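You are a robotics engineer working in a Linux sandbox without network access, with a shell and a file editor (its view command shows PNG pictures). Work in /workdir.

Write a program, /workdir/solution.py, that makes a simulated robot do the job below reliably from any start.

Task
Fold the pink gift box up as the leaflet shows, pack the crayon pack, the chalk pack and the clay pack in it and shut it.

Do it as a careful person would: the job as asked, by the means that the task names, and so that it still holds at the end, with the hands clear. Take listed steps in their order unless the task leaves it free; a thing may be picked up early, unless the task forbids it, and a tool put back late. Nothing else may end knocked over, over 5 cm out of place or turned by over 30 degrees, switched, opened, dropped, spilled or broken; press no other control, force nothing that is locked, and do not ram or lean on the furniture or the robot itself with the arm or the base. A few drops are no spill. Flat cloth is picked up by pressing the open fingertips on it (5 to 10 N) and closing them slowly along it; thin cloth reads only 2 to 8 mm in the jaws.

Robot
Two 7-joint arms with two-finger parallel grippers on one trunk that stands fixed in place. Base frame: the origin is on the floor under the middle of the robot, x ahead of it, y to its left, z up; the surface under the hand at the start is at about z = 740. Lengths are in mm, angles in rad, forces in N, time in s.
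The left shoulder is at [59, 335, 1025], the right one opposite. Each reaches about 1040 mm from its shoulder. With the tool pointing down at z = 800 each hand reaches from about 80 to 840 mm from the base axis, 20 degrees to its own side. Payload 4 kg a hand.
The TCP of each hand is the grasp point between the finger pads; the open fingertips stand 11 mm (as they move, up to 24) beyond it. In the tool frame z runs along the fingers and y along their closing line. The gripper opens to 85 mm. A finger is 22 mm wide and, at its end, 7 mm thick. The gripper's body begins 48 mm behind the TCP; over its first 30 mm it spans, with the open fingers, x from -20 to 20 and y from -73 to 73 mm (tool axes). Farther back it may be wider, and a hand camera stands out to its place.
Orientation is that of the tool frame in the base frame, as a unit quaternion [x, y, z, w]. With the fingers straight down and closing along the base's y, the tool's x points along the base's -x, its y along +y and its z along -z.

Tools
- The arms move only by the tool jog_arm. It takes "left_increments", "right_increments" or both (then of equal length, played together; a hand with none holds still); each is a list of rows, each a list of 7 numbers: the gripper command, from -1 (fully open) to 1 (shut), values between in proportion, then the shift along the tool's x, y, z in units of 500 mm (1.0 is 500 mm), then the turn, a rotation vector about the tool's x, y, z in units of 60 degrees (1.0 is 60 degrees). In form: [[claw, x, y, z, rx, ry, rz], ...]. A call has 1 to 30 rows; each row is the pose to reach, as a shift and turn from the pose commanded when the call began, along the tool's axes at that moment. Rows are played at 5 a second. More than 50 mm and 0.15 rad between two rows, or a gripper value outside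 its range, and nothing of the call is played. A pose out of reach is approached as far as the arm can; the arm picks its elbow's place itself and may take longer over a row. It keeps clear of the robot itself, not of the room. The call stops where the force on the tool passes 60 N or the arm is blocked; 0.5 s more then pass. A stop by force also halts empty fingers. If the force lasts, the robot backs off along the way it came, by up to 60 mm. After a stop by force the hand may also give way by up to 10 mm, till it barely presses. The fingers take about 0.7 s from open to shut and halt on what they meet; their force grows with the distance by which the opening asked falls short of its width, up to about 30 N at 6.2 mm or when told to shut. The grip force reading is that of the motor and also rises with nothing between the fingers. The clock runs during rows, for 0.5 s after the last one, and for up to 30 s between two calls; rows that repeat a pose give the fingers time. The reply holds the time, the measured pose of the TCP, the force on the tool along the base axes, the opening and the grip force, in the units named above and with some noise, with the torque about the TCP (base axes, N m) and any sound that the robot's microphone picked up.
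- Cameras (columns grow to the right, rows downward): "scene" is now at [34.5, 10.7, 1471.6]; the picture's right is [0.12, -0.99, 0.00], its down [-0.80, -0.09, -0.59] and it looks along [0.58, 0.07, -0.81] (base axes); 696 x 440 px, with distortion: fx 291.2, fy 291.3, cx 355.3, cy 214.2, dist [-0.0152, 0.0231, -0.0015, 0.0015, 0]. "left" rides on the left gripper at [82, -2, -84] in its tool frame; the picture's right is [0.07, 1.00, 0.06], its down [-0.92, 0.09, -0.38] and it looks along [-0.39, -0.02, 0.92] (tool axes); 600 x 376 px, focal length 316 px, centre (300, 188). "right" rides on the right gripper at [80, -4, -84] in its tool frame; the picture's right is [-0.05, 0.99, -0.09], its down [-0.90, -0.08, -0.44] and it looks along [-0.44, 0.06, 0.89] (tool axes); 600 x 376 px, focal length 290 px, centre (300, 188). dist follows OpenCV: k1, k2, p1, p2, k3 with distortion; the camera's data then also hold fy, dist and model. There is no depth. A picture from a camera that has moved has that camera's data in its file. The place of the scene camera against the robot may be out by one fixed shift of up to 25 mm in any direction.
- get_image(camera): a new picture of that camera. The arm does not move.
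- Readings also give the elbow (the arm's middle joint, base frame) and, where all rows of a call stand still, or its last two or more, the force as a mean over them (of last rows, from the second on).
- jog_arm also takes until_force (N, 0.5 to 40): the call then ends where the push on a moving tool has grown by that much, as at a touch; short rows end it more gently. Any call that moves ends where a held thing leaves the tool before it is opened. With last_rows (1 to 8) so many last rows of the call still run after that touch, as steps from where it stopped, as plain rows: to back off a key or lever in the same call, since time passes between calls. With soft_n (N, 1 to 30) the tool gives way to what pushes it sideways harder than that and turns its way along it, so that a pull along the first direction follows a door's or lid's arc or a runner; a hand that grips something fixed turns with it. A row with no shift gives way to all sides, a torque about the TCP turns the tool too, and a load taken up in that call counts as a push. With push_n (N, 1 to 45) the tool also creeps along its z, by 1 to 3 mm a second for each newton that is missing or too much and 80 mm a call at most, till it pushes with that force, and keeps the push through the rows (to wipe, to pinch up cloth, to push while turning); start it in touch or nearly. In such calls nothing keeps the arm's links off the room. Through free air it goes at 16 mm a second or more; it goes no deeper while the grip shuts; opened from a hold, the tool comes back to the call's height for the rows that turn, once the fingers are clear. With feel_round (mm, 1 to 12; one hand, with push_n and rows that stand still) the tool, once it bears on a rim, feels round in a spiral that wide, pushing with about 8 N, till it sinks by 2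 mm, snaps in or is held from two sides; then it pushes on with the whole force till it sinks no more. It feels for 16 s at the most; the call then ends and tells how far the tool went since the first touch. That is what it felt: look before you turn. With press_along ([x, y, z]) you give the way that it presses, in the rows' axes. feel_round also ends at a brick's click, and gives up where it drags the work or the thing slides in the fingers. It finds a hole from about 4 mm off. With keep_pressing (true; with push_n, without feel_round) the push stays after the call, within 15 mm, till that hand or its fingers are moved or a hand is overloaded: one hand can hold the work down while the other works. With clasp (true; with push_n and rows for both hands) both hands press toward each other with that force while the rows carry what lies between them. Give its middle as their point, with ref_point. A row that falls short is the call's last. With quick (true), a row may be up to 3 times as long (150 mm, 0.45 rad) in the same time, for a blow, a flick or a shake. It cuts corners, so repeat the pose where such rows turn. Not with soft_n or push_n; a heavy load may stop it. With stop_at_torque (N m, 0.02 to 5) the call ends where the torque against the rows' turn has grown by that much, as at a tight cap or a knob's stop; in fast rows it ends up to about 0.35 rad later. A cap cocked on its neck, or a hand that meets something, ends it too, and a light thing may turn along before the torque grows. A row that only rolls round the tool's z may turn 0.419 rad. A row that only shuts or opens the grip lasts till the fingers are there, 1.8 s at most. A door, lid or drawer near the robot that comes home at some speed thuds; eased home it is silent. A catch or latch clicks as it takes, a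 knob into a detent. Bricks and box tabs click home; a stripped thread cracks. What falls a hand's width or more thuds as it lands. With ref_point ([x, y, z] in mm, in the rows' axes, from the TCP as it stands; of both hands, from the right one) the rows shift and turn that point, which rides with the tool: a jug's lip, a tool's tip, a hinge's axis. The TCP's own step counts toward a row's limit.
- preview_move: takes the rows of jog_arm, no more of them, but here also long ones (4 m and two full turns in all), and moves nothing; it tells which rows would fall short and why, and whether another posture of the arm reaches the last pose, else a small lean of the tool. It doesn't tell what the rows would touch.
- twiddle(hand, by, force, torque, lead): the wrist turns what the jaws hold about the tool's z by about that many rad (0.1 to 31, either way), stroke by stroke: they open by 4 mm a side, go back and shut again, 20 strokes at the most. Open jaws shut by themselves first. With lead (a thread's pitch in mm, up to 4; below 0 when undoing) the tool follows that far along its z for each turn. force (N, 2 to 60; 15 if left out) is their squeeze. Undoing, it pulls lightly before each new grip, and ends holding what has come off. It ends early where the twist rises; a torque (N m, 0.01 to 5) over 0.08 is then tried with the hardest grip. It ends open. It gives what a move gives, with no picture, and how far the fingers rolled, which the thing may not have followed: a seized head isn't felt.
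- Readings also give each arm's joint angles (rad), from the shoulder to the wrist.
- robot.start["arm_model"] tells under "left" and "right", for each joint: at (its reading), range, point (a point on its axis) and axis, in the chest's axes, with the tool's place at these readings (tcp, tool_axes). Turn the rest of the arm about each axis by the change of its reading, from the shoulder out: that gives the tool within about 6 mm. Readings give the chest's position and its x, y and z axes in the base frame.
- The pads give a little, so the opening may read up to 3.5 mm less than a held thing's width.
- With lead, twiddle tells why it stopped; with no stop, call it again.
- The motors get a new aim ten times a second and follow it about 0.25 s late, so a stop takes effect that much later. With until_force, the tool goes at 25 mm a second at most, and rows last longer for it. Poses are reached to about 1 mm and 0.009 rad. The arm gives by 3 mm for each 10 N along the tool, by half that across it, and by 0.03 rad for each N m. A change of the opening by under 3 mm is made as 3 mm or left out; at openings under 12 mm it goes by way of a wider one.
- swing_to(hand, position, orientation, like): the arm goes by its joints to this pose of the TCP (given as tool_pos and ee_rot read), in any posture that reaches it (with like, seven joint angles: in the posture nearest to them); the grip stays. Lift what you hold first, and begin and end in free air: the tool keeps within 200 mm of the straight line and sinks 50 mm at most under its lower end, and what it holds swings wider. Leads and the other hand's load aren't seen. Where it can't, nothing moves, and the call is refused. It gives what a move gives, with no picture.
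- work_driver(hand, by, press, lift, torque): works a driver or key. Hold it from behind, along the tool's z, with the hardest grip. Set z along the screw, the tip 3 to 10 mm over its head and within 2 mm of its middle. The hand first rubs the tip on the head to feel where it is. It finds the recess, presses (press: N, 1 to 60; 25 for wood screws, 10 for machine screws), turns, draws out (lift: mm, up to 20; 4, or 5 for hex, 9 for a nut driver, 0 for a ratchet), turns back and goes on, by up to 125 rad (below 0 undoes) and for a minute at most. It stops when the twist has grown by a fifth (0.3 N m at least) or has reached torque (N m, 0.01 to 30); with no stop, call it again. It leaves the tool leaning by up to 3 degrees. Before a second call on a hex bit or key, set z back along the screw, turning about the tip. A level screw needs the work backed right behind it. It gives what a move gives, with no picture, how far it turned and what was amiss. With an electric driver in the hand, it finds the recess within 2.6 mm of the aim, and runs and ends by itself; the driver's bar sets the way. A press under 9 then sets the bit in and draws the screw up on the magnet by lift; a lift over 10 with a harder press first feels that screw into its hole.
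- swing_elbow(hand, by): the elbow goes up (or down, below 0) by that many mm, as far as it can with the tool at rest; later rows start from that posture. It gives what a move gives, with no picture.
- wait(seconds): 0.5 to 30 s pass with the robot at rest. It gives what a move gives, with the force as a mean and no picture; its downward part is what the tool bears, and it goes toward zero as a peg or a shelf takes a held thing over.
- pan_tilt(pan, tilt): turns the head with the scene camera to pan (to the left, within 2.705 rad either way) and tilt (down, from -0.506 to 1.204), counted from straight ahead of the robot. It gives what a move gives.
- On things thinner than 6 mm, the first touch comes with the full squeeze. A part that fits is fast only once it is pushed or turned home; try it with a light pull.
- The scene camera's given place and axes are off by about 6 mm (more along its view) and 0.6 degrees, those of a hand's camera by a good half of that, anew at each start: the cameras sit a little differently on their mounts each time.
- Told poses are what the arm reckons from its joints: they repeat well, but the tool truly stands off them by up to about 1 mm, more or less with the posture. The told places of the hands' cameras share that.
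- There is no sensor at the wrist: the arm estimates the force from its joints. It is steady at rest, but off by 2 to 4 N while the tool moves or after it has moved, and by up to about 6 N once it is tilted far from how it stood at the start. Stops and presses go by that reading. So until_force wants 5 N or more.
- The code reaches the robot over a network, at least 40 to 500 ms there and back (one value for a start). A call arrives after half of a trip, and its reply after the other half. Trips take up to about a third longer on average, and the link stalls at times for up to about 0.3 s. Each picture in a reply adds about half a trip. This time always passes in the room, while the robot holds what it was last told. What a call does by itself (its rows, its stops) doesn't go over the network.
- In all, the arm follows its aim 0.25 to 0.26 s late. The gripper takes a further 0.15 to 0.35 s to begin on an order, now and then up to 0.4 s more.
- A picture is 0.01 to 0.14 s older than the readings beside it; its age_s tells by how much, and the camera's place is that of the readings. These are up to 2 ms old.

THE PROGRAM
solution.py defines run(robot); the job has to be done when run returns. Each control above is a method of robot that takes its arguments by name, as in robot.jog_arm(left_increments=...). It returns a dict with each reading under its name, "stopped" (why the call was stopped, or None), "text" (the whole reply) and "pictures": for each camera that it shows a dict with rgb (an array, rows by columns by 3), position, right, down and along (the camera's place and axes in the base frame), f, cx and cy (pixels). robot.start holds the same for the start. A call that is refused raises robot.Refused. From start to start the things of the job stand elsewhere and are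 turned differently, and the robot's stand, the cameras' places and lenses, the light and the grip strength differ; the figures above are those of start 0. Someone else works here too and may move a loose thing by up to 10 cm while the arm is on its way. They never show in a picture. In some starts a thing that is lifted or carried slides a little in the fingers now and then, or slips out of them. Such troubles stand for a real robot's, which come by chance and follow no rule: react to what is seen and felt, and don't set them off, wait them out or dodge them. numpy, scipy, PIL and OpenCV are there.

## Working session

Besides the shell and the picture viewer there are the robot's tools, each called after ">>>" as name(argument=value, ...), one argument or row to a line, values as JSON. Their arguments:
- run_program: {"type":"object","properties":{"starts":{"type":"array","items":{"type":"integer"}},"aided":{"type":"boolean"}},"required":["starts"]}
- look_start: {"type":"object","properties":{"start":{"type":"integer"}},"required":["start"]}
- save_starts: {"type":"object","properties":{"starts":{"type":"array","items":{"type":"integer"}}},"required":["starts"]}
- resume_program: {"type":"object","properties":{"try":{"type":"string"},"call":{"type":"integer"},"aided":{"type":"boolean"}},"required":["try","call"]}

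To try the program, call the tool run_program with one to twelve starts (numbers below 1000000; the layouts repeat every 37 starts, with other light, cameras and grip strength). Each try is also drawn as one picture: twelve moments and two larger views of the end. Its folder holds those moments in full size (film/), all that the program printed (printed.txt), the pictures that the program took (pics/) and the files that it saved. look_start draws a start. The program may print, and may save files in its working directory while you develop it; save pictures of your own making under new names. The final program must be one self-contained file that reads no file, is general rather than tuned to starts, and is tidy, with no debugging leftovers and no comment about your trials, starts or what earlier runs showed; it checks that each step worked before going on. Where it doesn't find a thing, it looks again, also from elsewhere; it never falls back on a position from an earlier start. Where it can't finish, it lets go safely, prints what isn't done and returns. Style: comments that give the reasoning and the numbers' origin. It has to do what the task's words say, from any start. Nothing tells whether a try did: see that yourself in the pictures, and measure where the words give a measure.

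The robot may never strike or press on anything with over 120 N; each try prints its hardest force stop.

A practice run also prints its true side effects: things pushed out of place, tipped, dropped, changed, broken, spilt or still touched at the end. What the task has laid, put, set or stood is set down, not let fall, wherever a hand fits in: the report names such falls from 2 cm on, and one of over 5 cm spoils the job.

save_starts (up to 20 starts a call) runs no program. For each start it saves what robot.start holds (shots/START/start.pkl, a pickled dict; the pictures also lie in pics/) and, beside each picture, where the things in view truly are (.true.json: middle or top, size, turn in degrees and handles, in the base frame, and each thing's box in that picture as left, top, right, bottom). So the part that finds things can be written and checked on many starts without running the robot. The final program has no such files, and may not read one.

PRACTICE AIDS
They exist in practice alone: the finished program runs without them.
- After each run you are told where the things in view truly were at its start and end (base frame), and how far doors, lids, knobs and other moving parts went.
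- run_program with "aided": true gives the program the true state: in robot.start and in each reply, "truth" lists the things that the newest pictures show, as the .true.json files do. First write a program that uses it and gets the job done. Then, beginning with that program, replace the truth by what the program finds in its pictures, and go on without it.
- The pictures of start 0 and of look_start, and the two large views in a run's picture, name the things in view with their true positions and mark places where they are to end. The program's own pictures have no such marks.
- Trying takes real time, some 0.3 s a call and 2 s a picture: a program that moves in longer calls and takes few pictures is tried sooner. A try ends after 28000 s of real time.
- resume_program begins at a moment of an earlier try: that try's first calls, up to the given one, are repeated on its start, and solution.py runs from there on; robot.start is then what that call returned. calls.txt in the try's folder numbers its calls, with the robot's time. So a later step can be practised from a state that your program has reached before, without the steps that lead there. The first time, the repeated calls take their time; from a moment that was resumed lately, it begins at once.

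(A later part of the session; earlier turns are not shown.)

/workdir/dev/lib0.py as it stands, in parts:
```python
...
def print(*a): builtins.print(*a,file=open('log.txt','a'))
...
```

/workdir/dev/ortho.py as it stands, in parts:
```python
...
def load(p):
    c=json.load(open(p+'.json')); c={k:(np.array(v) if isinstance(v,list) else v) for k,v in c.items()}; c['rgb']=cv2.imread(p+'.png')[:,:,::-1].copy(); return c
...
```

```bash
cd /workdir && cat dev/steps_ok052.py dev/main.py
```

```text
def walls(b):
    w=60; loc=(0,-w/2,0); V=25; L=170.8; SL=35; RG=28
    RV=lambda t:fR(1,90-t,0)
    H=lean(35,-45,[0,1,0]); hold=lambda z,v=0:b.P([86,v,z],H,0,low(H))
    b.move(left=[b.P([-60,60,200],tool(0,0,a),w) for a in rng(-180,90,60)])
    b.move(left=[b.P([-125,60,150],RV(7),w,loc)],right=[hold(150,-120)])
    b.move(left=[b.P([-122,V,10],RV(15),w,loc)],right=[hold(20)])
    b.move(left=[b.P([-122,V,0],RV(15),w,loc)],right=[hold(-17)],step=4)
    b.go('push',left=[b.P(barc(0,L-9,V,0),RV(15),w,loc)],step=5)
    b.go('lift',left=[b.P(barc(a,L-9,V,1.5),RV(15),w,loc) for a in rng(0,40,2.5)])
    b.go('rel',left=[b.P(barc(a,L+r,V,1),RV(15),w,loc) for a,r in((32,-7),(24,-5),(18,-3),(16,12))],step=8)
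    b.go('in',left=[b.P([u,V,z],RV(15),w,loc) for u,z in((-125,30),(-125,4),(-99,4))],step=10)
    tip=lambda a,t:barc(a,L-9,V)+[18*np.tan(rad(t)),0,-18]
    b.go('up',left=[b.P(tip(a,15),RV(15),w,loc) for a in rng(8,50,3)])
    b.go('up',left=[b.P(tip(a,15*(90-a)/40),RV(15*(90-a)/40),w,loc) for a in rng(50,89,4)])
    def G(t,dz=0,a=None,w=0):
        a=max(90,t-10) if a is None else a
        return b.P(farc(a,RG,V)+[113.2*(1-np.cos(rad(t))),0,113.2*np.sin(rad(t))+dz],fR(1,a,SL),w)
    b.pb+=b.Rb[:,0]*3
    b.move(left=[b.P(barc(90,114+RG,V)-[1.5,0,0],fR(1,90,SL*k/5),x,(0,-x/2,0)) for k,x in enumerate((52,44,36,28,18,10))]+[G(90)]*3)
    b.move(left=[G(t,-7) for t in rng(90,97)])
    b.move(right=[hold(20),hold(40,-250)])
    b.go('book',left=[G(t,-6) for t in rng(97,122)]); wait(b,8)
    b.move(left=[G(t,-3) for t in rng(122,70)])
    b.go('back',left=[G(t,-3*t/70) for t in rng(70,0)])
    b.go('F',left=[G(0,-6,a) for a in rng(90,139)]); wait(b,8)
    b.go('F',left=[G(0,-4,a) for a in rng(139,84)])
    letgo(b,'left')
def pressflap(b):
    P=lambda z:b.P([0,170,z],tool(0,25,90),80,(11,0,0))
    b.move(left=[b.P([-56,130,110],tool(0,25,90),80),P(90),P(12)]); b.go('pf',left=[P(-20)],step=4)
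def over(b):
    def B(a,dz=0,r=48,v=-80):
        R=tool(np.clip(102-a,0,45),-42); n=A([np.sin(rad(a)),0,-np.cos(rad(a))])
        return b.P(A([56.6+r*np.cos(rad(a)),v,1.5+r*np.sin(rad(a))+dz])+1.5*n,R,0,(11,-6.5,0))
    b.move(right=[B(40,30,v=-230),B(40,0,v=-170),B(40)])
    b.go('B',right=[B(a) for a in rng(40,100)])
    b.go('B',right=[B(a) for a in rng(100,145)])
    for a,dz in((152,-4),(155,-8),(157,-12)): b.go('B',right=[B(a,dz)])
    wait(b,10); b.log('w')
    b.go('off',right=[B(a) for a in rng(152,60,8)]+[B(60,10,v=-190)])
def take(b,s,v):
    G=lambda w,back=0,dz=0:b.P([-57.8,s*v,25+dz],fR(s,87,35),w,(0,0,back))
    b.go('take',**{HAND[s]:[G(30,110),G(30,50),G(30)]+[G(0)]*4+[G(0,0,-5)]})
def swap(b,s):
    G=lambda w,back=0,dz=0:b.P([-56.6,s*40,27+dz],fR(s,90,35),w,(0,0,back))
    h=HAND[s]; o=HAND[-s]
    b.go('take',**{h:[G(24,110),G(24,50),G(24)]+[G(0)]*4+[G(0,0,-5)]}); letgo(b,o)
def letgo(b,o):
    p,R=b.cmd[o]; b.go('let',**{o:[(p+[0,0,4],R,gcmd(24))]*3+[(p-R[:,2]*70,R,gcmd(24))]})
def nudge(b,s):
    h=HAND[s]; R=tool(25,45*s)
    b.move(**{h:[b.P([20,s*190,90],R),b.P([115,s*190,60],R),b.P([105,s*70,25],R)]})
    b.go('nudge',**{h:[b.P([66,s*70,25],R)]},step=10)
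    b.go('off',**{h:[b.P([90,s*70,25],R),b.P([100,s*200,60],R)]},step=20)
def side(b,s,pv):
    h=HAND[s]; o=HAND[-s]; w=42
    def P(v,z,t,w=w,f=1,U=0): return b.P([U,s*v,z],tool(-6,s*t),w,(0,f*s*w/2,0))
    def Q(v,z,t,w,y,d,U=0): return b.P([U,s*v,z],tool(-6,s*t),w,(0,-s*(w/2+y),-d))
    go=lambda tag,W,**k:b.go(tag,**{h:W},**k)
    arc=lambda a,r,dv=0,dz=0:(93.3+r*np.cos(rad(a))+dv,1+r*np.sin(rad(a))+dz)
    p0,R0=b.cmd[o]; piv=b.pb+b.Rb@A([0,-s*pv,1.5])
    def T(t): M=b.Rb@Rx(rad(s*t))@b.Rb.T; return (piv+M@(p0-piv),M@R0,1)
    go('to',[Q(240,70,40,0,13,16),Q(235,28,40,0,13,16)])
    for k in range(3):
        b.go('tilt',**{o:[T(t) for t in rng(0,9,2)]})
        if b.truth()['pink gift box']['tilt']>5 or 'stopped' not in b.last or not b.last['text']: break
        b.move(**{o:[(*T(9)[:2],gcmd(20))]*3+[(p0,R0,gcmd(20))]+[(p0,R0,1)]*4})
    go('',[Q(*arc(13.5,119),40,0,13,16)],step=10)
    b.go('flat',**{o:[T(t) for t in rng(9,0,2)]})
    go('',[Q(*arc(a,119),40,0,13,16) for a in rng(13,50,6)])
    go('up',[Q(*arc(a,107),40-(a-50)*15/40,0,13,6) for a in rng(50,90,6)])
    go('',[Q(94,107-x/6,25,x,13,6) for x in (8,16,24,32,42,42)])
    go('r2',[P(v,z,25,42,-1) for v,z in((90,96),(80,91),(70,85),(60,75),(58,61))],step=7)
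    go('r3',[P(96,36,18),P(96,30,10),P(96,26,0),P(95.5,7,0)],step=5); wait(b,6)
    go('c12',[P(95.5,7,0,x) for x in(36,36,30,30,24,24,24,18,18,18,12.2,12.2,12.2)])
    go('c0',[P(90,7,0,0,0)]*4)
    go('open',[P(95.5,7,0,x) for x in(12.2,12.2,12.2,16,16,16)]+[P(90,7,0,24,0)]*3)
    go('',[P(90,75,0,24,0)]+[P(90,75,0,0,0)]*4+[P(90,66,0,0,0)])
    go('press',[P(90,49,0,0,0)],step=3)
    go('up',[P(90,75,0,0,0)])
def holdside(b,s):
    P=lambda z,w:b.P([-10,s*90,z],tool(-6,0),w)
    b.go('hold',**{HAND[s]:[P(75,26)]*3+[P(35,26)]+[P(35,0)]*4+[P(32,0)]})
def ears(b,s,f=158):
    ear(b,s,-1,f); b.move(**{HAND[s]:[b.P([0,s*200,80],tool(0,s*42))]}); ear(b,s,1,164)
def wrapleft(b):
    b.go('wrap',left=[b.P([-50,190,130],tool(0,30,a)) for a in (90,135,180)])
def presswall(b):
    P=lambda z,v=95:b.P([-22,v,z],tool(0,25,90),36,(-3,0,0))
    b.move(left=[P(90,115)]*3+[P(68)]); b.go('pw',left=[P(50)],step=4)
def pack(b,name,v,push):
    t=b.packs[name]; L,W,H=t['size']; c=A(t['centre']); top=t['foot_top_z'][1]
    az=np.degrees(np.arctan2(c[1]+335,c[0]-59)); spin=(t['yaw']-az+30)%180-30+az
    depth=10 if push is None else 13
    def G(z,w,sp=spin): R=Rz(rad(sp-180))@tool(-6,0); return (A([*c[:2],z])-R[:,2]*tiplen(w),R,gcmd(w))
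    P=lambda v,z,w,g=None:(*b.P([5,v,z],tool(-6,0),w)[:2],gcmd(w if g is None else g))
    def mid(a,c): return ((a[0]+c[0])/2,G(0,0,(spin+180)/2)[1],c[2])
    b.move(right=[P(-230,100,70)]); b.move(right=[mid(b.cmd['right'],G(top+80,70)),G(top+80,70)]); b.pic('right')
    b.move(right=[G(top+10,70),G(top-depth,W+14)],step=20)
    p,R,_=G(top-depth,W); g=gcmd(W-4)
    b.go('grip',right=[(p,R,g)]*4+[(p+[0,0,90],R,g)])
    b.go('over',right=[mid(b.cmd['right'],P(-230,100,W,W-4)),P(-230,100,W,W-4),P(v,100,W,W-4)]); b.pic('right')
    z=3+H-depth+1 if push else 26
    b.go('down',right=[P(v,z+20,W,W-4),P(v,z,W,W-4)],step=12)
    b.go('rel',right=[P(v,z,W+6)]*4)
    if push:
        s=np.sign(v); v0=v-s*(W/2+18); v1=s*(push-W-13)
        b.move(right=[P(v,35,W+6),P(v0,35,0),P(v0,35,0),P(v0,35,0),P(v0,7,0)],step=15)
        b.go('push',right=[P(v1,7,0)],step=6); b.move(right=[P(v1-s*5,7,0)])
    b.move(right=[P(0,100,W+6 if push is None else 0)]); b.pic('right')
    print({k:((b.Rb.T@(A(t['centre'])-b.pb)).round().tolist(),t['yaw'],t['tilt']) for k,t in b.truth().items() if k.endswith('pack')})
def packs(b):
    p,R=b.cmd['left']; b.move(left=[(p+[0,0,3],R,gcmd(24))]*3+[(p+[0,0,50],R,gcmd(24))]+[b.P([-45,130,100],tool(0,20,a),24) for a in (180,135,90)]); presswall(b)
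    W={k:t['size'][1] for k,t in b.packs.items()}; e=(sum(W.values())+10)/2
    pack(b,'clay pack',20,e); pack(b,'crayon pack',-22,e); pack(b,'chalk pack',(W['crayon pack']-W['clay pack'])/2,None)
def tuckhold(b,s,a=0,w=0,back=0,dz=0,sl=35):
    l=rad(a*.15)
    return b.P(A([57.5+107.9*np.sin(l),s*30,59.5+107.9*np.cos(l)+dz])+20*A([-np.sin(rad(a)),0,np.cos(rad(a))]),tool(-a,s*sl,90),w,(0,0,back))
def wings(b):
    b.move(right=[b.P([-20,-180,150],tool(0,-30))])
    p,R=b.cmd['left']; b.move(left=[(p+[0,0,30],R,None),b.P([-20,170,230],tool(0,35,90),60),b.P([57,100,260],tool(0,35,90),60)])
    def take(s): b.go('take',**{HAND[s]:[tuckhold(b,s,0,60,70),tuckhold(b,s,0,60),tuckhold(b,s,0,30)]+[tuckhold(b,s)]*4+[tuckhold(b,s,dz=-3)]})
    take(1); ear(b,-1,1,160,81.5,125)
    b.move(right=[b.P([0,-190,200],tool(0,-35,135),60),b.P([57,-150,250],tool(0,-35,90),60)])
    letgo(b,'left'); b.move(left=[b.P([57,170,250],tool(0,35,a)) for a in (90,135,180)]); take(-1); ear(b,1,1,160,81.5,125)
    b.move(left=[b.P([-30,170,200],tool(0,30,a),36) for a in (180,135,90)]); presswall(b)
    b.go('tuck',right=[tuckhold(b,-1,a) for a in rng(0,82)]); wait(b,5)
    b.go('tuck',right=[tuckhold(b,-1,a) for a in rng(82,46)]); letgo(b,'right')
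def shut(b):
    def V(l,t,a=34,c=28,w=None,gap=0,g=None):
        d=lambda x:A([-np.sin(rad(x)),0,np.cos(rad(x))])
        k=A([57.5,-10,59.5])+107.9*d(l); r=k-a*d(l)+(1.5+gap)*d(l-90); f=k+c*d(l+t)+1.5*d(l+t-90)
        if g is None: g=np.degrees(np.arctan2(f[2]-r[2],r[0]-f[0]))
        if w is None: w=np.linalg.norm(f-r)
        R=tool(g,0,90); return b.P(r,R,w,(0,w/2*np.sign(R[0,1]),0))
    b.move(right=[b.P([-30,-70,240],tool(-20,-10,90),80),V(0,0,-50,w=85,gap=14,g=0)])
    b.go('in',right=[V(0,0,22,w=85,gap=14,g=0)])
    b.go('lid',right=[V(l,0,22+l/4.5,w=85,g=0) for l in rng(0,26)])
    b.go('lid',right=[V(l,0,22+l/4.5,w=85,g=(l-26)*.45) for l in rng(26,54)])
    b.go('v',right=[V(54,35)]*3)
    b.go('v',right=[V(54,t) for t in rng(35,109)]); b.pic('right')
    b.go('v',right=[V(l,109) for l in rng(54,71,2)])
    b.go('o',right=[V(71,112,w=75,g=0)])
    b.go('shut',right=[V(l,112,25,w=75,g=0) for l in rng(71,90,3)])
    b.go('shut',right=[V(l,112,25,w=75,g=0) for l in rng(90,95,3)]); wait(b,8)
    b.go('up',right=[V(90,112,25,w=75,g=0,gap=60)]); wait(b,5); b.log('end'); b.pic('right')
def run(robot):
    b=Dev(robot); b.locate(); z=b.pb[2]; b.packs={k:t for k,t in b.truth().items() if k.endswith('pack')}
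    walls(b); b.expect(B=(45,90)); b.locate(); b.pb[2]=z
    pressflap(b); over(b); ears(b,-1,164); b.move(right=[b.P([-50,-190,130],tool(0,-30,a)) for a in (180,135,90)]); b.expect(rbe=(80,110),rfe=(80,110)); take(b,-1,40)
    p,R=b.cmd['left']; b.move(left=[(p+[0,0,100],R,None)])
    wrapleft(b); ears(b,1); nudge(b,1); b.expect(B=(83,100)); side(b,1,120); b.expect(LT=(80,100)); holdside(b,1); letgo(b,'right'); side(b,-1,105); b.expect(RT=(80,100))
    packs(b); wings(b); shut(b)
```

```bash
cd /workdir && cat dev/lib0.py dev/lib1_ok052.py; cat mk.sh last.sh
```

```text
import numpy as np, cv2, json, pickle
from scipy.spatial.transform import Rotation as Rot, Slerp
A=np.array
def unit(v):
    v=A(v,float); return v/np.linalg.norm(v)
def frame(z,x=None,y=None):
    z=unit(z)
    if x is not None:
        y=unit(np.cross(z,x)); x=np.cross(y,z)
    else:
        x=unit(np.cross(y,z)); y=np.cross(z,x)
    return np.column_stack([x,y,z])
class Bot:
    def __init__(s,robot):
        s.r=robot; s.last=robot.start; s.cmd={}; s.g={}
        for h in('left','right'):
            s.cmd[h]=s.pose(h); s.g[h]=1. if s.last[h+"_opening"]<12 else float(np.clip(1-2*s.last[h+"_opening"]/85,-1,1))
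    def pose(s,h):
        return A(s.last[h+'_tool_pos'],float),Rot.from_quat(s.last[h+'_ee_rot']).as_matrix()
    def force(s,h): return A(s.last[h+'_contact_force'],float)
    def swing(s,h,p,R,like=None):
        kw={} if like is None else {'like':list(like)}
        s.last=s.r.swing_to(hand=h,position=list(map(float,p)),orientation=Rot.from_matrix(R).as_quat().tolist(),**kw)
        s.cmd[h]=(A(p,float),R)
    def move(s,step=40,turn=.13,**kw):
        """left=/right=: list of (p,R,g) waypoints of equal length"""
        W={h:kw.pop(h) for h in('left','right') if h in kw}
        n=len(next(iter(W.values()))); rows={h:[] for h in W}
        cur={h:(*s.cmd[h],s.g[h]) for h in W}
        for i in range(n):
            nx={h:tuple(c if w is None else w for w,c in zip(W[h][i],cur[h])) for h in W}
            k=1
            for h in W:
                k=max(k,int(np.ceil(np.linalg.norm(A(nx[h][0])-cur[h][0])/step)),int(np.ceil(Rot.from_matrix(cur[h][1].T@nx[h][1]).magnitude()/turn)))
            for h in W:
                rv=Rot.from_matrix(cur[h][1].T@nx[h][1]).as_rotvec()
                for j in range(1,k+1):
                    t=j/k
                    rows[h].append((cur[h][0]+(A(nx[h][0])-cur[h][0])*t,cur[h][1]@Rot.from_rotvec(rv*t).as_matrix(),nx[h][2]))
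                cur[h]=(A(nx[h][0],float),nx[h][1],nx[h][2])
        N=len(next(iter(rows.values()))); a=0
        while a<N:
            args={}; old=dict(s.cmd)
            for h in rows:
                p0,R0=s.cmd[h]
                args[h+'_increments']=[[float(g),*(R0.T@(p-p0)/500).tolist(),*(Rot.from_matrix(R0.T@R).as_rotvec()/(np.pi/3)).tolist()] for p,R,g in rows[h][a:a+30]]
            s.last=s.r.jog_arm(**args,**kw); st=s.last['stopped']
            for h in rows:
                p,R,g=rows[h][a:a+30][-1]; s.g[h]=g
                s.cmd[h]=s.pose(h) if (st or 'push_n' in kw) else (p,R)
                m=s.pose(h); e=np.linalg.norm(m[0]-s.cmd[h][0]); an=Rot.from_matrix(m[1].T@s.cmd[h][1]).magnitude()
                if e>4+.9*np.linalg.norm(s.force(h)) or an>.03+.004*np.linalg.norm(s.force(h)):
                    print('  SHORT',h,round(e,1),round(an,3),s.last[h+'_joint angles']); s.cmd[h]=m
            if st:
                print('  STOP',st)
                for h in old: s.cmd[h]=s.pose(h)
                if 'left the tool' not in st:
                    if 'until_force' in kw: return False
                    s.log('ABORT'); raise SystemExit
                a+=int(re.search(r'row (\d+)',st).group(1))-1
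                for h in old: rows.setdefault(h,[(*old[h],s.g[h])]*N)
            else: a+=30
        return True
    def pic(s,c):
        r=s.r.get_image(camera=c); s.lastpic=r; return r['pictures'][c]
import re,builtins
def print(*a): builtins.print(*a,file=open('log.txt','a'))
rad=np.radians
def gcmd(w): return 1-2*w/85
def tiplen(w): return 11+np.sqrt(57.5**2-(w/2-5.5)**2)-44
SH={'back wall':'B','front wall':'F','left outer wall':'LO','right outer wall':'RO','left back ear':'lbe','right back ear':'rbe','left front ear':'lfe','right front ear':'rfe','left wall top':'LT','right wall top':'RT','lid':'lid','left inner wall':'LI','right inner wall':'RI','left lid wing':'lw','right lid wing':'rw','tuck flap':'tk'}
def Rz(a): return Rot.from_rotvec([0,0,a]).as_matrix()
def Ry(a): return Rot.from_rotvec([0,a,0]).as_matrix()
def Rx(a): return Rot.from_rotvec([a,0,0]).as_matrix()
class Dev(Bot):
    seen={}
    def truth(s): return {t['name']:t for t in s.last.get('truth',[])}
    def locate(s):
        T=s.truth(); B=T['pink gift box']
        s.Rb=Rz(rad(B['yaw']+90)); s.pb=A([*B['centre'][:2],B['centre'][2]-1.5])
        M={'back wall':(56.6,0),'front wall':(-56.6,0),'left outer wall':(0,93.3),'right outer wall':(0,-93.3)}
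        X=[(m,T['pink gift box '+k]['pivot']) for k,m in M.items() if 'pink gift box '+k in T]+[((0,0),B['centre'])]
        m=A([x[0] for x in X]);p=A([x[1][:2] for x in X])
        if len(X)>=4:
            m0=m-m.mean(0);p0=p-p.mean(0)
            a=np.arctan2((m0[:,0]*p0[:,1]-m0[:,1]*p0[:,0]).sum(),(m0*p0).sum()); a=(a+rad(B['yaw']+90))/2; s.Rb=Rz(a)
        s.pb[:2]=(p-m@s.Rb[:2,:2].T).mean(0)
        s.pb[2]=(B['centre'][2]-1.5+B['foot_top_z'][0])/2
    def P(s,pt,R,w=0,loc=(0,0,0)):
        """pose with the tip-frame point loc at box point pt"""
        Rw=s.Rb@R
        return (s.pb+s.Rb@A(pt,float)-Rw@(A(loc,float)+[0,0,tiplen(w)]),Rw,gcmd(w))
    def log(s,tag=''):
        T=s.truth(); o=f"{tag} {s.last['time_s']:.0f}s"
        if 'pink gift box' in T:
            B=T['pink gift box']; o+=f" box{(s.Rb.T@(A(B['centre'])-s.pb)).round().astype(int).tolist()} y{B['yaw']+90:.0f} t{B['tilt']:.0f}"
        o+=' '+' '.join(f"{SH[k[14:]]}={t['now']:.0f}" for k,t in T.items() if k[14:] in SH and abs(t['now']-s.seen.get(k,0))>1.5)
        s.seen.update({k:t['now'] for k,t in T.items() if k[14:] in SH and abs(t['now']-s.seen.get(k,0))>1.5})
        for h in('left','right'):
            p,R=s.pose(h); tip=s.Rb.T@(p+R[:,2]*tiplen(max(0,s.last[h+'_opening']))-s.pb)
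            o+=f" |{h[0]} "+','.join(f'{x:.0f}' for x in tip)+' F'+','.join(f'{x:.0f}' for x in s.Rb.T@s.force(h))
            e=np.linalg.norm(p-s.cmd[h][0]); a=Rot.from_matrix(R.T@s.cmd[h][1]).magnitude()
            o+=f" w{s.last[h+'_opening']:.1f}"
        o+=' E'+','.join(f'{x:.0f}' for x in s.last['left_elbow'][1:])
        ex=[l for l in s.last['text'].split('\n') if not re.match(r'(time_s|left|right|chest|head)',l)]
        print(o,*[e[:110] for e in ex])
    def expect(s,**k):
        if not s.last['text']: return
        s.r.get_image(camera='scene'); s.log('CHECK'); B=s.truth().get('pink gift box')
        if B and B['tilt']>4: print('FAIL tilt'); raise SystemExit
        S={SH[n[14:]]:t for n,t in s.seen.items()}
        for n in k:
            if not k[n][0]<=abs(S.get(n,0))<=k[n][1]: print('FAIL',n); raise SystemExit
    def go(s,tag='',**kw):
        r=s.move(**kw)
        if tag: s.log(tag)
        return r
HAND={1:'left',-1:'right'}
def lean(du,dv,x): return frame(-A([np.tan(rad(du)),np.tan(rad(dv)),1]),x=x)
def low(R,w=0):
    """lowest fingertip corner"""
    return (-11*np.sign(R[2,0]),-(w/2+6)*np.sign(R[2,1]),0)
def farc(a,r,v,z0=1.5): return A([-56.6-r*np.cos(rad(a)),v,z0+r*np.sin(rad(a))])
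def fR(s,a,side):
    """gripper on the front wall at fold angle a, leaning to its own side"""
    return Ry(rad(a-90))@lean(0,s*side,[0,-s,0])
def farc(a,r,v,z0=1.5): return A([-56.6-r*np.cos(rad(a)),v,z0+r*np.sin(rad(a))])
def fR(s,a,side): return tool(a-90,s*side,90)
def rng(a,b,d=6): return np.linspace(a,b,int(abs(b-a)/d)+2)[1:]
def wait(b,t):
    while t>0: b.last=b.r.wait(seconds=min(t,30)); t-=30
DOWN=frame([0,0,-1],x=[-1,0,0])
def tool(du,dv,spin=180): return Ry(rad(du))@Rx(rad(-dv))@Rz(rad(spin-180))@DOWN
TIP=A([(x,y*k,z) for x in(-11,11) for k in(-1,1) for y,z in((6.5,0),(13,-6))])
def ear(b,s,e,end=162,V=90,Z=15):
    h=HAND[s]
    def P(t,gap=0,up=0,rho=38):
        R=tool(-22*np.clip(t/90,0,1),s*42) if e>0 else tool(8*np.clip(t/90,0,1),s*30)
        c,n=np.cos(rad(t)),np.sin(rad(t)); d=A([-e*n,s*c,0]); nn=A([-e*c,-s*n,0])
        return b.P(A([e*56.6,s*V,Z+up])+rho*d-nn*(1.5+gap+(TIP@R.T@nn).max()),R)
    t0=-25 if e>0 and Z<50 else 0
    b.move(**{h:[P(0,25,70,85),P(t0,25,0,70),P(t0,25)]})
    b.move(**{h:[P(t) for t in rng(t0,45,9)]})
    b.move(**{h:[P(t) for t in rng(45,100,9)]})
    b.move(**{h:[P(t) for t in rng(100,end,9)]}); wait(b,10)
    b.go('off',**{h:[P(t) for t in rng(end,80,12)]+[P(80,15,70)]})
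def barc(a,r,v,z0=1.5): return farc(a,r,v,z0)+[113.2,0,0]
PACKS={'crayon pack': {'size': [94.0, 49.0, 17.0], 'centre': [746.0, -181.0, 758.0], 'foot_top_z': [749.0, 766.0], 'yaw': 84.0}, 'chalk pack': {'size': [86.0, 44.0, 24.0], 'centre': [667.0, -203.0, 761.0], 'foot_top_z': [749.0, 773.0], 'yaw': -95.0}, 'clay pack': {'size': [67.0, 38.0, 19.0], 'centre': [593.0, -215.0, 759.0], 'foot_top_z': [749.0, 768.0], 'yaw': -42.0}}
cd /workdir; cat dev/lib0.py dev/lib1.py dev/steps.py dev/${1:-main}.py > solution.py
python3 dev/mock.py 2>&1 | tail -4
d=$(ls -d /workdir/runs/* | tail -1); cat $d/log.txt
```

```bash
cd /workdir && cat dev/mock.py dev/feas.py dev/ortho.py dev/maps.py dev/sheet.py; ls runs | tail -12; ls runs/052_start30 shots/0 shots/0/pics; cat runs/052_start30/log.txt | head -70
```

```text
# dry run of solution.py against a kinematic robot (DLS IK)
import pickle,json,sys,runpy,os,numpy as np
sys.path.insert(0,'/workdir/dev')
from kin import *
GAIN=float(os.environ.get('GAIN',0.003)); MODE=os.environ.get('MODE','mid')
def step(a,q,p,R):
    for it in range(12):
        pp,RR,J,P=a.jac(q); e=np.r_[(p-pp)/1000,Rot.from_matrix(R@RR.T).as_rotvec()]
        if it and abs(e).max()<3e-4: return q,0
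        free=np.ones(7)
        for _ in range(4):
            Jf=J*free; Ji=Jf.T@np.linalg.inv(Jf@Jf.T+1e-4*np.eye(6)); d=Ji@e
            if GAIN and it==0: d+=(np.eye(7)-Ji@Jf)@(GAIN*free*((a.rng.mean(1) if MODE=='mid' else a.at)-q))
            bad=((q>=a.rng[:,1])&(d>0))|((q<=a.rng[:,0])&(d<0))
            if not bad.any(): break
            free[bad]=0
        q=np.clip(q+d*min(1,.2/abs(d).max()),*a.rng.T)
    return q,max(abs(e[:3]).max()*1000,abs(e[3:]).max()*100)
class M:
    class Refused(Exception): pass
    def __init__(s):
        s.start=pickle.load(open('/workdir/shots/30/start.pkl','rb')); s.start['truth']=json.load(open('/workdir/shots/30/pics/000_scene.true.json'))['things']
        s.start.update(stopped=None,text=''); s.s=dict(s.start); s.n=0; s.arm={h:Arm(h) for h in('left','right')}; s.q={h:s.arm[h].at for h in s.arm}; s.tr=[]
    def jog_arm(s,**k):
        s.s=dict(s.s); s.n+=1
        for h in('left','right'):
            if h+'_increments' in k:
                rows=np.array(k[h+'_increments']); assert len(rows)<=30 and abs(rows[:,0]).max()<=1; R0=Rot.from_quat(s.s[h+'_ee_rot']); p0=np.array(s.s[h+'_tool_pos'])
                for r in rows:
                    p=p0+R0.apply(r[1:4]*500); R=R0*Rot.from_rotvec(r[4:]*np.pi/3); old=s.q[h]
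                    s.q[h],e=step(s.arm[h],s.q[h],p,R.as_matrix()); E=s.arm[h].fk(s.q[h])[2]; s.tr.append((s.n,h,s.q[h],E,e,abs(s.q[h]-old).max()))
                s.s[h+'_tool_pos']=p; s.s[h+'_ee_rot']=R.as_quat(); s.s[h+'_opening']=(1-r[0])*42.5; s.s[h+'_elbow']=E[3].round().tolist(); s.s[h+'_joint angles']=s.q[h].round(2).tolist()
        return s.s
    def __getattr__(s,n): return lambda **k:dict(s.s,pictures=s.start['pictures'])
if __name__=='__main__':
    os.chdir('/tmp'); open('log.txt','w'); m=M(); runpy.run_path(sys.argv[1] if len(sys.argv)>1 else '/workdir/solution.py')['run'](m)
    L=[t for t in m.tr if t[1]=='left']; t=max(L,key=lambda t:t[3][3,1]) if L else None
    print('mock ok',m.n,'short in calls',sorted({(t[0],t[1][0]) for t in m.tr if t[4]>1}),t and('max left elbow y',t[3][3,1].round(),'call',t[0]))
import sys,os,runpy,pickle,numpy as np
sys.path.insert(0,'/workdir/dev')
from mock import *
def segd(a,b,c,d):
    t=np.linspace(0,1,9)[:,None]; P=a+(b-a)*t; Q=c+(d-c)*t
    return np.linalg.norm(P[:,None]-Q,axis=2).min()
def trial(x,y,yaw):
    G=runpy.run_path('/workdir/solution.py'); m=M(); D=G['Dev']; tags=[]
    def locate(s): s.Rb=G['Rz'](np.radians(yaw)); s.pb=A([x,y,743.])
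    D.locate=locate
    import inspect
    old=m.jog_arm; names={}; near={}
    def jog(**k):
        r=old(**k); st=[f.function for f in inspect.stack(0)]; n=[f for f in st if f not in('jog','move','go','<lambda>')][0]; names[m.n]=n
        L=m.arm['left'].fk(m.q['left']); R=m.arm['right'].fk(m.q['right'])
        S=lambda F:[(F[2][3],F[2][5]),(F[2][5],F[0]-F[1][:,2]*130)]
        near[n]=min(near.get(n,999),min(segd(*a,*b) for a in S(L) for b in S(R)))
        return r
    m.jog_arm=jog
    G['run'](m)
    bad={}
    for t in m.tr:
        if t[4]>1 or t[5]>.5:
            q=t[2]; a=m.arm[t[1]]; lim=[str(i+1) for i in range(7) if min(q[i]-a.rng[i,0],a.rng[i,1]-q[i])<.01]
            bad.setdefault(names[t[0]]+'.'+t[1][0],set()).update(lim or ['far' if t[4]>1 else 'jump'])
    ey=max(t[3][3,1] for t in m.tr); wy=max(t[3][5,1] for t in m.tr); ez=min(t[3][3,2] for t in m.tr); wx=min(t[3][5,0] for t in m.tr)
    return f"{x} {y} {yaw}: ey{ey:.0f} wy{wy:.0f} ez{ez:.0f} wx{wx:.0f} near{min(near.values()):.0f}{min(near,key=near.get)} "+' '.join(k+':'+'/'.join(sorted(v)) for k,v in bad.items())
if __name__=='__main__':
    os.chdir('/tmp')
    from multiprocessing import Pool
    P=eval(sys.argv[1])
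    for r in Pool(2).starmap(trial,P): print(r)
import json,numpy as np,cv2
def load(p):
    c=json.load(open(p+'.json')); c={k:(np.array(v) if isinstance(v,list) else v) for k,v in c.items()}; c['rgb']=cv2.imread(p+'.png')[:,:,::-1].copy(); return c
def proj(c,P):
    d=P-c['position']; z=d@c['along']; x=d@c['right']/z; y=d@c['down']/z
    if 'dist' in c:
        k1,k2,p1,p2,k3=c['dist']; r=x*x+y*y; f=1+k1*r+k2*r*r+k3*r**3
        x,y=x*f+2*p1*x*y+p2*(r+2*x*x),y*f+p1*(r+2*y*y)+2*p2*x*y
    return np.stack([c['cx']+c['f']*x,c['cy']+c.get('fy',c['f'])*y],-1)
if __name__=='__main__':
    a=np.radians(-18); u=np.array([np.cos(a),np.sin(a),0]); v=np.array([-u[1],u[0],0])
    U,V=np.meshgrid(np.arange(300,-130,-.5),np.arange(230,-230,-.5),indexing='ij')
    P=np.array([501.2,195.4,742])+U[...,None]*u+V[...,None]*v
    out=[]
    for n in ['runs/003_start0/pics/009_left','shots/0/pics/000_left']:
        c=load(n); m=proj(c,P).astype(np.float32); im=cv2.remap(c['rgb'],m[...,0],m[...,1],cv2.INTER_CUBIC)[:,:,::-1].copy()
        for x in range(-200,201,50):
            for y in range(-100,301,50): cv2.drawMarker(im,(int((230-x)*2),int((300-y)*2)),(255,0,0),0,8)
        out.append(im)
    cv2.imwrite('v/a.png',np.hstack(out))
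import sys; sys.path.insert(0,'dev')
from ortho import *
X,Y=np.meshgrid(np.arange(1150,0,-4.),np.arange(900,-600,-4.),indexing='ij')
out=[]
for s in map(int,sys.argv[1:]):
    z=json.load(open(f'shots/{s}/pics/000_scene.true.json'))['things'][0]['foot_top_z'][0]
    c=load(f'shots/{s}/pics/000_scene'); m=proj(c,np.stack([X,Y,X*0+z],-1)).astype(np.float32)
    im=cv2.remap(c['rgb'],m[...,0],m[...,1],cv2.INTER_LINEAR)[:,:,::-1].copy()
    for y in(335,-335): cv2.circle(im,(int((900-y)/4),int((1150-59)/4)),61,(0,0,255),1)
    cv2.circle(im,(int((900+335)/4),int((1150-59)/4)),183,(0,0,255),1)
    cv2.drawMarker(im,(int((900-130)/4),int((1150-470)/4)),(255,0,0),0,8)
    cv2.putText(im,str(s),(5,20),0,.7,(0,255,255),2); out.append(im)
while len(out)%5: out.append(out[0]*0)
cv2.imwrite('v/a.png',np.vstack([np.hstack(out[i:i+5]) for i in range(0,len(out),5)]))
import sys,glob,cv2,numpy as np,os
# usage: sheet.py [run] [cols] [scale] [filter...]
a=sys.argv[1:]
run=sorted(glob.glob('runs/*'))[-1] if not a or a[0]=='-' else sorted(glob.glob(f'runs/{a[0]}*'))[-1]
cols=int(a[1]) if len(a)>1 else 3; sc=float(a[2]) if len(a)>2 else 1
fs=[f for f in sorted(glob.glob(run+'/pics/*.png')) if not os.path.basename(f).startswith('000')]
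if len(a)>3: fs=eval('fs['+a[3]+']') if ':' in a[3] else [f for f in fs if any(k in os.path.basename(f) for k in a[3:])]
ims=[]
for f in fs:
    m=cv2.imread(f)
    if 'scene' in f: m=m[100:340,156:540]
    else: m=m[::-1,::-1]
    m=cv2.resize(m,(int(600*sc),int(376*sc)),interpolation=cv2.INTER_CUBIC if sc>=1 or 'scene' in f else cv2.INTER_AREA)
    cv2.putText(m,os.path.basename(f)[:-4],(4,14),0,.5,(0,255,255),1); ims.append(m)
while len(ims)%cols: ims.append(ims[0]*0)
cv2.imwrite('v/s.png',np.vstack([np.hstack(ims[i:i+cols]) for i in range(0,len(ims),cols)])); print(run,len(fs))
046_start30
047_start30
048_start30
049_start30
050_start30
051_start30
052_start30
053_start104
053_start14
053_start141
053_start67
054_start141
runs/052_start30:
calls.txt
film
film.png
log.txt
pics
printed.txt
solution.py

shots/0:
pics
start.pkl

shots/0/pics:
000_left.json
000_left.png
000_left.true.json
000_right.json
000_right.png
000_right.true.json
000_scene.json
000_scene.png
000_scene.true.json
pw 340s box[-1, 0, 2] y-2 t0 LT=92 RT=89 lfe=90 LO=90 LI=87 RI=90 RO=90 lbe=90 rfe=90 rbe=90 |l -21,98,58 F-1,0,20 w37.5 |r -0,-89,75 F-2,-0,0 w0.0 E361,1371
grip 350s box[-1, 0, 2] y-2 t0 F=89 B=89 |l -20,97,58 F-1,0,20 w37.5 |r 152,-403,102 F0,1,3 w38.1 E361,1371
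over 354s box[-1, 0, 2] y-2 t0  |l -20,97,58 F-1,1,21 w37.5 |r 7,20,100 F-2,-1,-1 w38.1 E361,1371
down 357s box[-1, 0, 2] y-2 t0  |l -20,97,58 F-1,0,20 w37.5 |r 7,19,10 F-2,1,4 w38.1 E361,1371
rel 359s box[-1, 0, 2] y-2 t0  |l -20,97,58 F-1,1,21 w37.5 |r 6,20,10 F-2,1,4 w44.4 E361,1371
push 364s box[-1, 0, 2] y-2 t0  |l -20,97,58 F-1,0,20 w37.5 |r 7,19,7 F-3,-0,3 w0.0 E361,1371
{'crayon pack': ([305.0, -364.0, 15.0], 84.0, 0), 'chalk pack': ([227.0, -388.0, 18.0], -95.0, 0), 'clay pack': ([7.0, 51.0, 13.0], -1.0, 0)}
grip 380s box[-1, 0, 2] y-2 t0  |l -20,97,58 F-1,0,21 w37.5 |r 304,-365,101 F-2,1,1 w49.5 E361,1371
over 385s box[-1, 0, 2] y-2 t0  |l -20,97,58 F-1,0,21 w37.5 |r 5,-22,99 F-1,-2,0 w49.5 E361,1371
down 388s box[-1, 0, 2] y-2 t0  |l -20,97,58 F-1,0,20 w37.5 |r 6,-22,10 F-3,-1,7 w49.5 E361,1371
rel 390s box[-1, 0, 2] y-2 t0  |l -20,97,58 F-1,0,20 w37.5 |r 6,-22,9 F-2,0,3 w55.5 E361,1371
push 394s box[-1, 0, 2] y-2 t0  |l -20,98,58 F-1,1,21 w37.5 |r 6,-9,7 F-2,2,2 w0.0 E361,1371
{'crayon pack': ([5.0, -47.0, 12.0], 177.0, 0), 'chalk pack': ([227.0, -388.0, 18.0], -95.0, 0), 'clay pack': ([7.0, 51.0, 13.0], -1.0, 0)}
grip 410s box[-1, 0, 2] y-2 t0  |l -20,97,58 F-1,1,21 w37.5 |r 226,-389,112 F-1,-0,0 w44.1 E361,1371
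over 414s box[-1, 0, 2] y-2 t0  |l -20,98,58 F-1,0,20 w37.5 |r 5,5,99 F-0,0,-1 w44.1 E361,1371
down 417s box[-1, 0, 2] y-2 t0  |l -20,97,58 F-1,0,20 w37.5 |r 6,5,26 F-2,0,2 w44.1 E361,1371
rel 419s box[-1, 0, 2] y-2 t0  |l -20,97,58 F-1,1,21 w37.5 |r 6,5,26 F-0,1,3 w50.4 E361,1371
{'crayon pack': ([5.0, -47.0, 12.0], 177.0, 0), 'chalk pack': ([3.0, 4.0, 15.0], -3.0, 0), 'clay pack': ([7.0, 51.0, 13.0], -1.0, 0)}
take 430s box[-1, 0, 2] y-2 t0  |l 58,30,186 F1,-0,2 w3.3 |r -20,-180,151 F-2,0,2 w0.0 E343,1387
off 452s box[-1, 1, 2] y-2 t0 rw=95 |l 58,30,186 F1,-0,2 w3.3 |r 24,-113,195 F-1,1,2 w0.0 E344,1386
let 458s box[-1, 1, 2] y-2 t0  |l 58,69,241 F1,1,-2 w24.0 |r 57,-150,251 F-1,-1,2 w60.0 E355,1396
take 467s box[-1, 0, 2] y-2 t0  |l 58,168,249 F0,0,-2 w0.0 |r 59,-30,187 F-2,0,4 w3.3 E357,1369
off 490s box[-1, -1, 2] y-2 t0 lw=93 |l 24,112,193 F1,1,-1 w0.0 |r 59,-31,187 F0,-1,6 w3.3 E367,1394
pw 499s box[-1, -1, 2] y-2 t0  |l -21,97,57 F-3,1,22 w37.5 |r 59,-31,187 F0,-1,5 w3.3 E366,1370
tuck 503s box[-1, -1, 2] y-2 t0 tk=92 lid=-7 |l -21,97,57 F-3,1,22 w37.5 |r 60,-31,170 F-3,-4,8 w3.3 E366,1370
tuck 511s box[0, -1, 2] y-2 t0 tk=52 lid=-4 |l -21,97,57 F-3,0,21 w37.2 |r 56,-31,182 F-0,-3,6 w3.3 E366,1370
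let 513s box[0, -1, 2] y-2 t0 lid=-1 |l -20,97,57 F-3,1,21 w37.5 |r 14,-71,221 F1,0,4 w24.0 E366,1370
in 517s box[0, -1, 2] y-2 t0  |l -20,97,57 F-2,0,22 w37.2 |r 31,-10,146 F-0,1,2 w84.9 E366,1370
lid 519s box[0, -1, 2] y-2 t0 lid=22 |l -20,97,57 F-3,1,22 w37.2 |r -18,-10,133 F2,1,4 w85.2 E366,1370
lid 521s box[0, -1, 2] y-2 t0 lid=49 |l -20,97,57 F-2,0,21 w37.2 |r -42,-10,116 F0,2,6 w85.2 E366,1370
v 523s box[0, -1, 2] y-2 t0  |l -20,97,57 F-3,0,22 w37.2 |r -29,-10,115 F-2,-1,4 w60.3 E366,1370
  STOP stopped in row 13 (right hand): the held thing left the tool; the commanded pose is now the measured one
v 528s box[1, -1, 2] y-2 t0 tk=104 lid=53 |l -20,97,57 F-0,0,19 w36.9 |r -22,-10,102 F-6,-0,8 w39.6 E364,1371
v 531s box[2, -1, 2] y-2 t0 tk=106 lid=71 |l -21,97,57 F0,-0,20 w36.9 |r -30,-9,75 F-3,1,5 w39.6 E366,1371
o 533s box[2, -1, 2] y-2 t0 tk=102 |l -20,97,57 F-1,1,20 w36.9 |r -51,-9,83 F-1,-1,0 w75.3 E365,1371
shut 535s box[1, -1, 2] y-2 t0 tk=91 lid=88 |l -20,97,57 F-1,0,20 w36.9 |r -63,-9,61 F-0,1,6 w75.9 E365,1371
shut 536s box[1, -1, 2] y-2 t0 tk=88 lid=91 |l -20,97,57 F-1,1,20 w36.9 |r -62,-10,56 F-2,-1,9 w76.8 E365,1371
up 546s box[1, -1, 2] y-2 t0  |l -20,98,57 F-1,0,20 w36.9 |r -63,-10,119 F-1,2,1 w75.3 E365,1371
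end 552s box[2, -1, 2] y-2 t0  |l -20,98,57 F-0,1,20 w36.9 |r -63,-9,120 F-2,2,2 w75.3 E365,1371
```

View /workdir/start0/pics/000_scene.png

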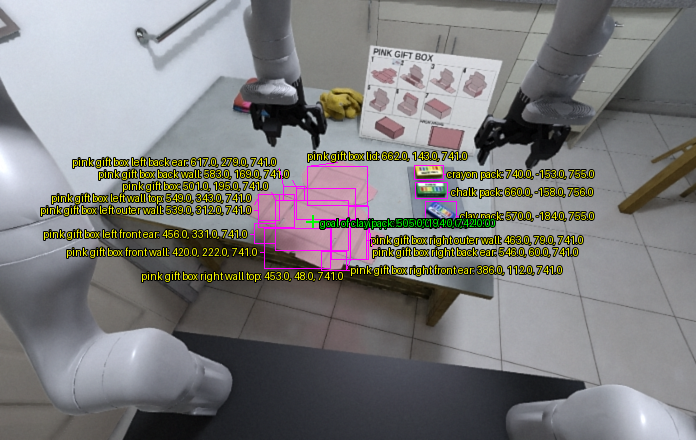

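View /workdir/runs/052_start30/film.png

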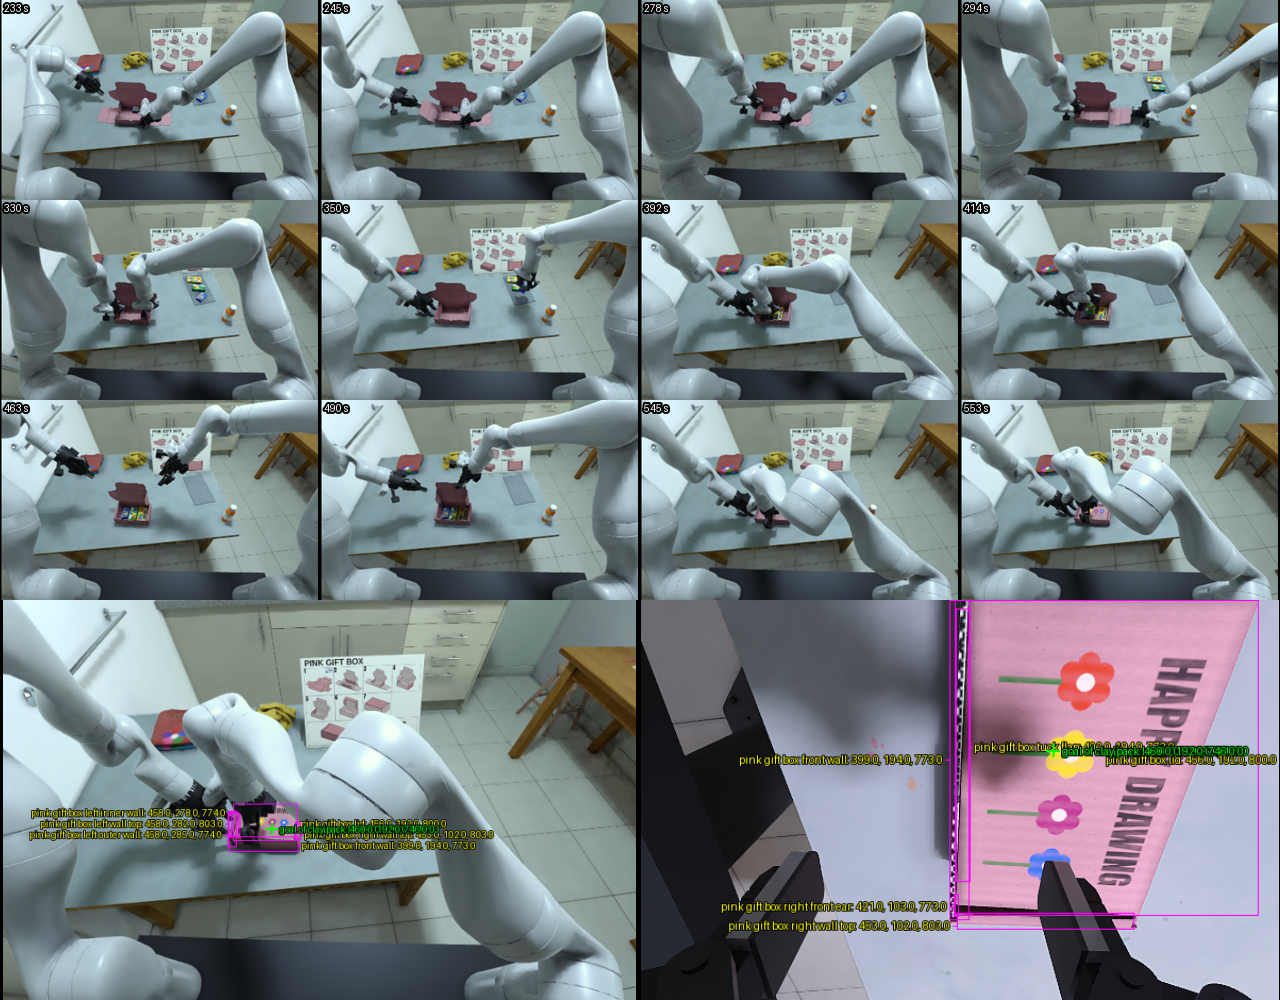

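```bash
cd /workdir && python3 dev/maps.py 0 1 2 3 4 5 6 7 8 9 10 11 12 13 14 15 16 17 18 19 && cat shots/19/pics/000_scene.true.json | python3 -c "
import json,sys
d=json.load(sys.stdin)
print([k for k in d])
for t in d['things']: print(t)
" | cut -c1-330 | grep -v 'pink gift box ' ; python3 -c "
import json
d=json.load(open('shots/19/pics/000_scene.true.json'))
print([t for t in d['things'] if 'back wall' in t['name']])"
```

```text
['time_s', 'things']
{'name': 'pink gift box', 'centre': [383.0, 425.0, 734.0], 'size': [186.0, 113.0, 3.0], 'yaw': -1.0, 'tilt': 0, 'foot_top_z': [733.0, 736.0], 'box': [236, 167, 317, 238]}
{'name': 'crayon pack', 'centre': [547.0, -49.0, 748.0], 'size': [94.0, 49.0, 19.0], 'yaw': -4.0, 'tilt': 0, 'foot_top_z': [738.0, 757.0], 'box': [466, 213, 504, 255]}
{'name': 'chalk pack', 'centre': [565.0, 94.0, 748.0], 'size': [77.0, 39.0, 20.0], 'yaw': -85.0, 'tilt': 0, 'foot_top_z': [738.0, 759.0], 'box': [413, 188, 450, 216]}
{'name': 'clay pack', 'centre': [575.0, 8.0, 748.0], 'size': [74.0, 42.0, 20.0], 'yaw': 176.0, 'tilt': 0, 'foot_top_z': [738.0, 758.0], 'box': [450, 198, 482, 232]}
{'name': 'red paint bottle', 'centre': [753.0, -127.0, 796.0], 'size': [48.0, 48.0, 126.0], 'yaw': 171.0, 'tilt': 0, 'foot_top_z': [733.0, 859.0], 'box': [528, 152, 572, 197]}
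[{'name': 'pink gift box back wall', 'centre': [384.0, 511.0, 734.0], 'moves': 'turns', 'axis': [1.0, -0.01, 0.0], 'pivot': [383.0, 482.0, 734.0], 'now': -0.0, 'shut_open': [90.0, 0.0], 'box': [219, 159, 281, 216]}]
```

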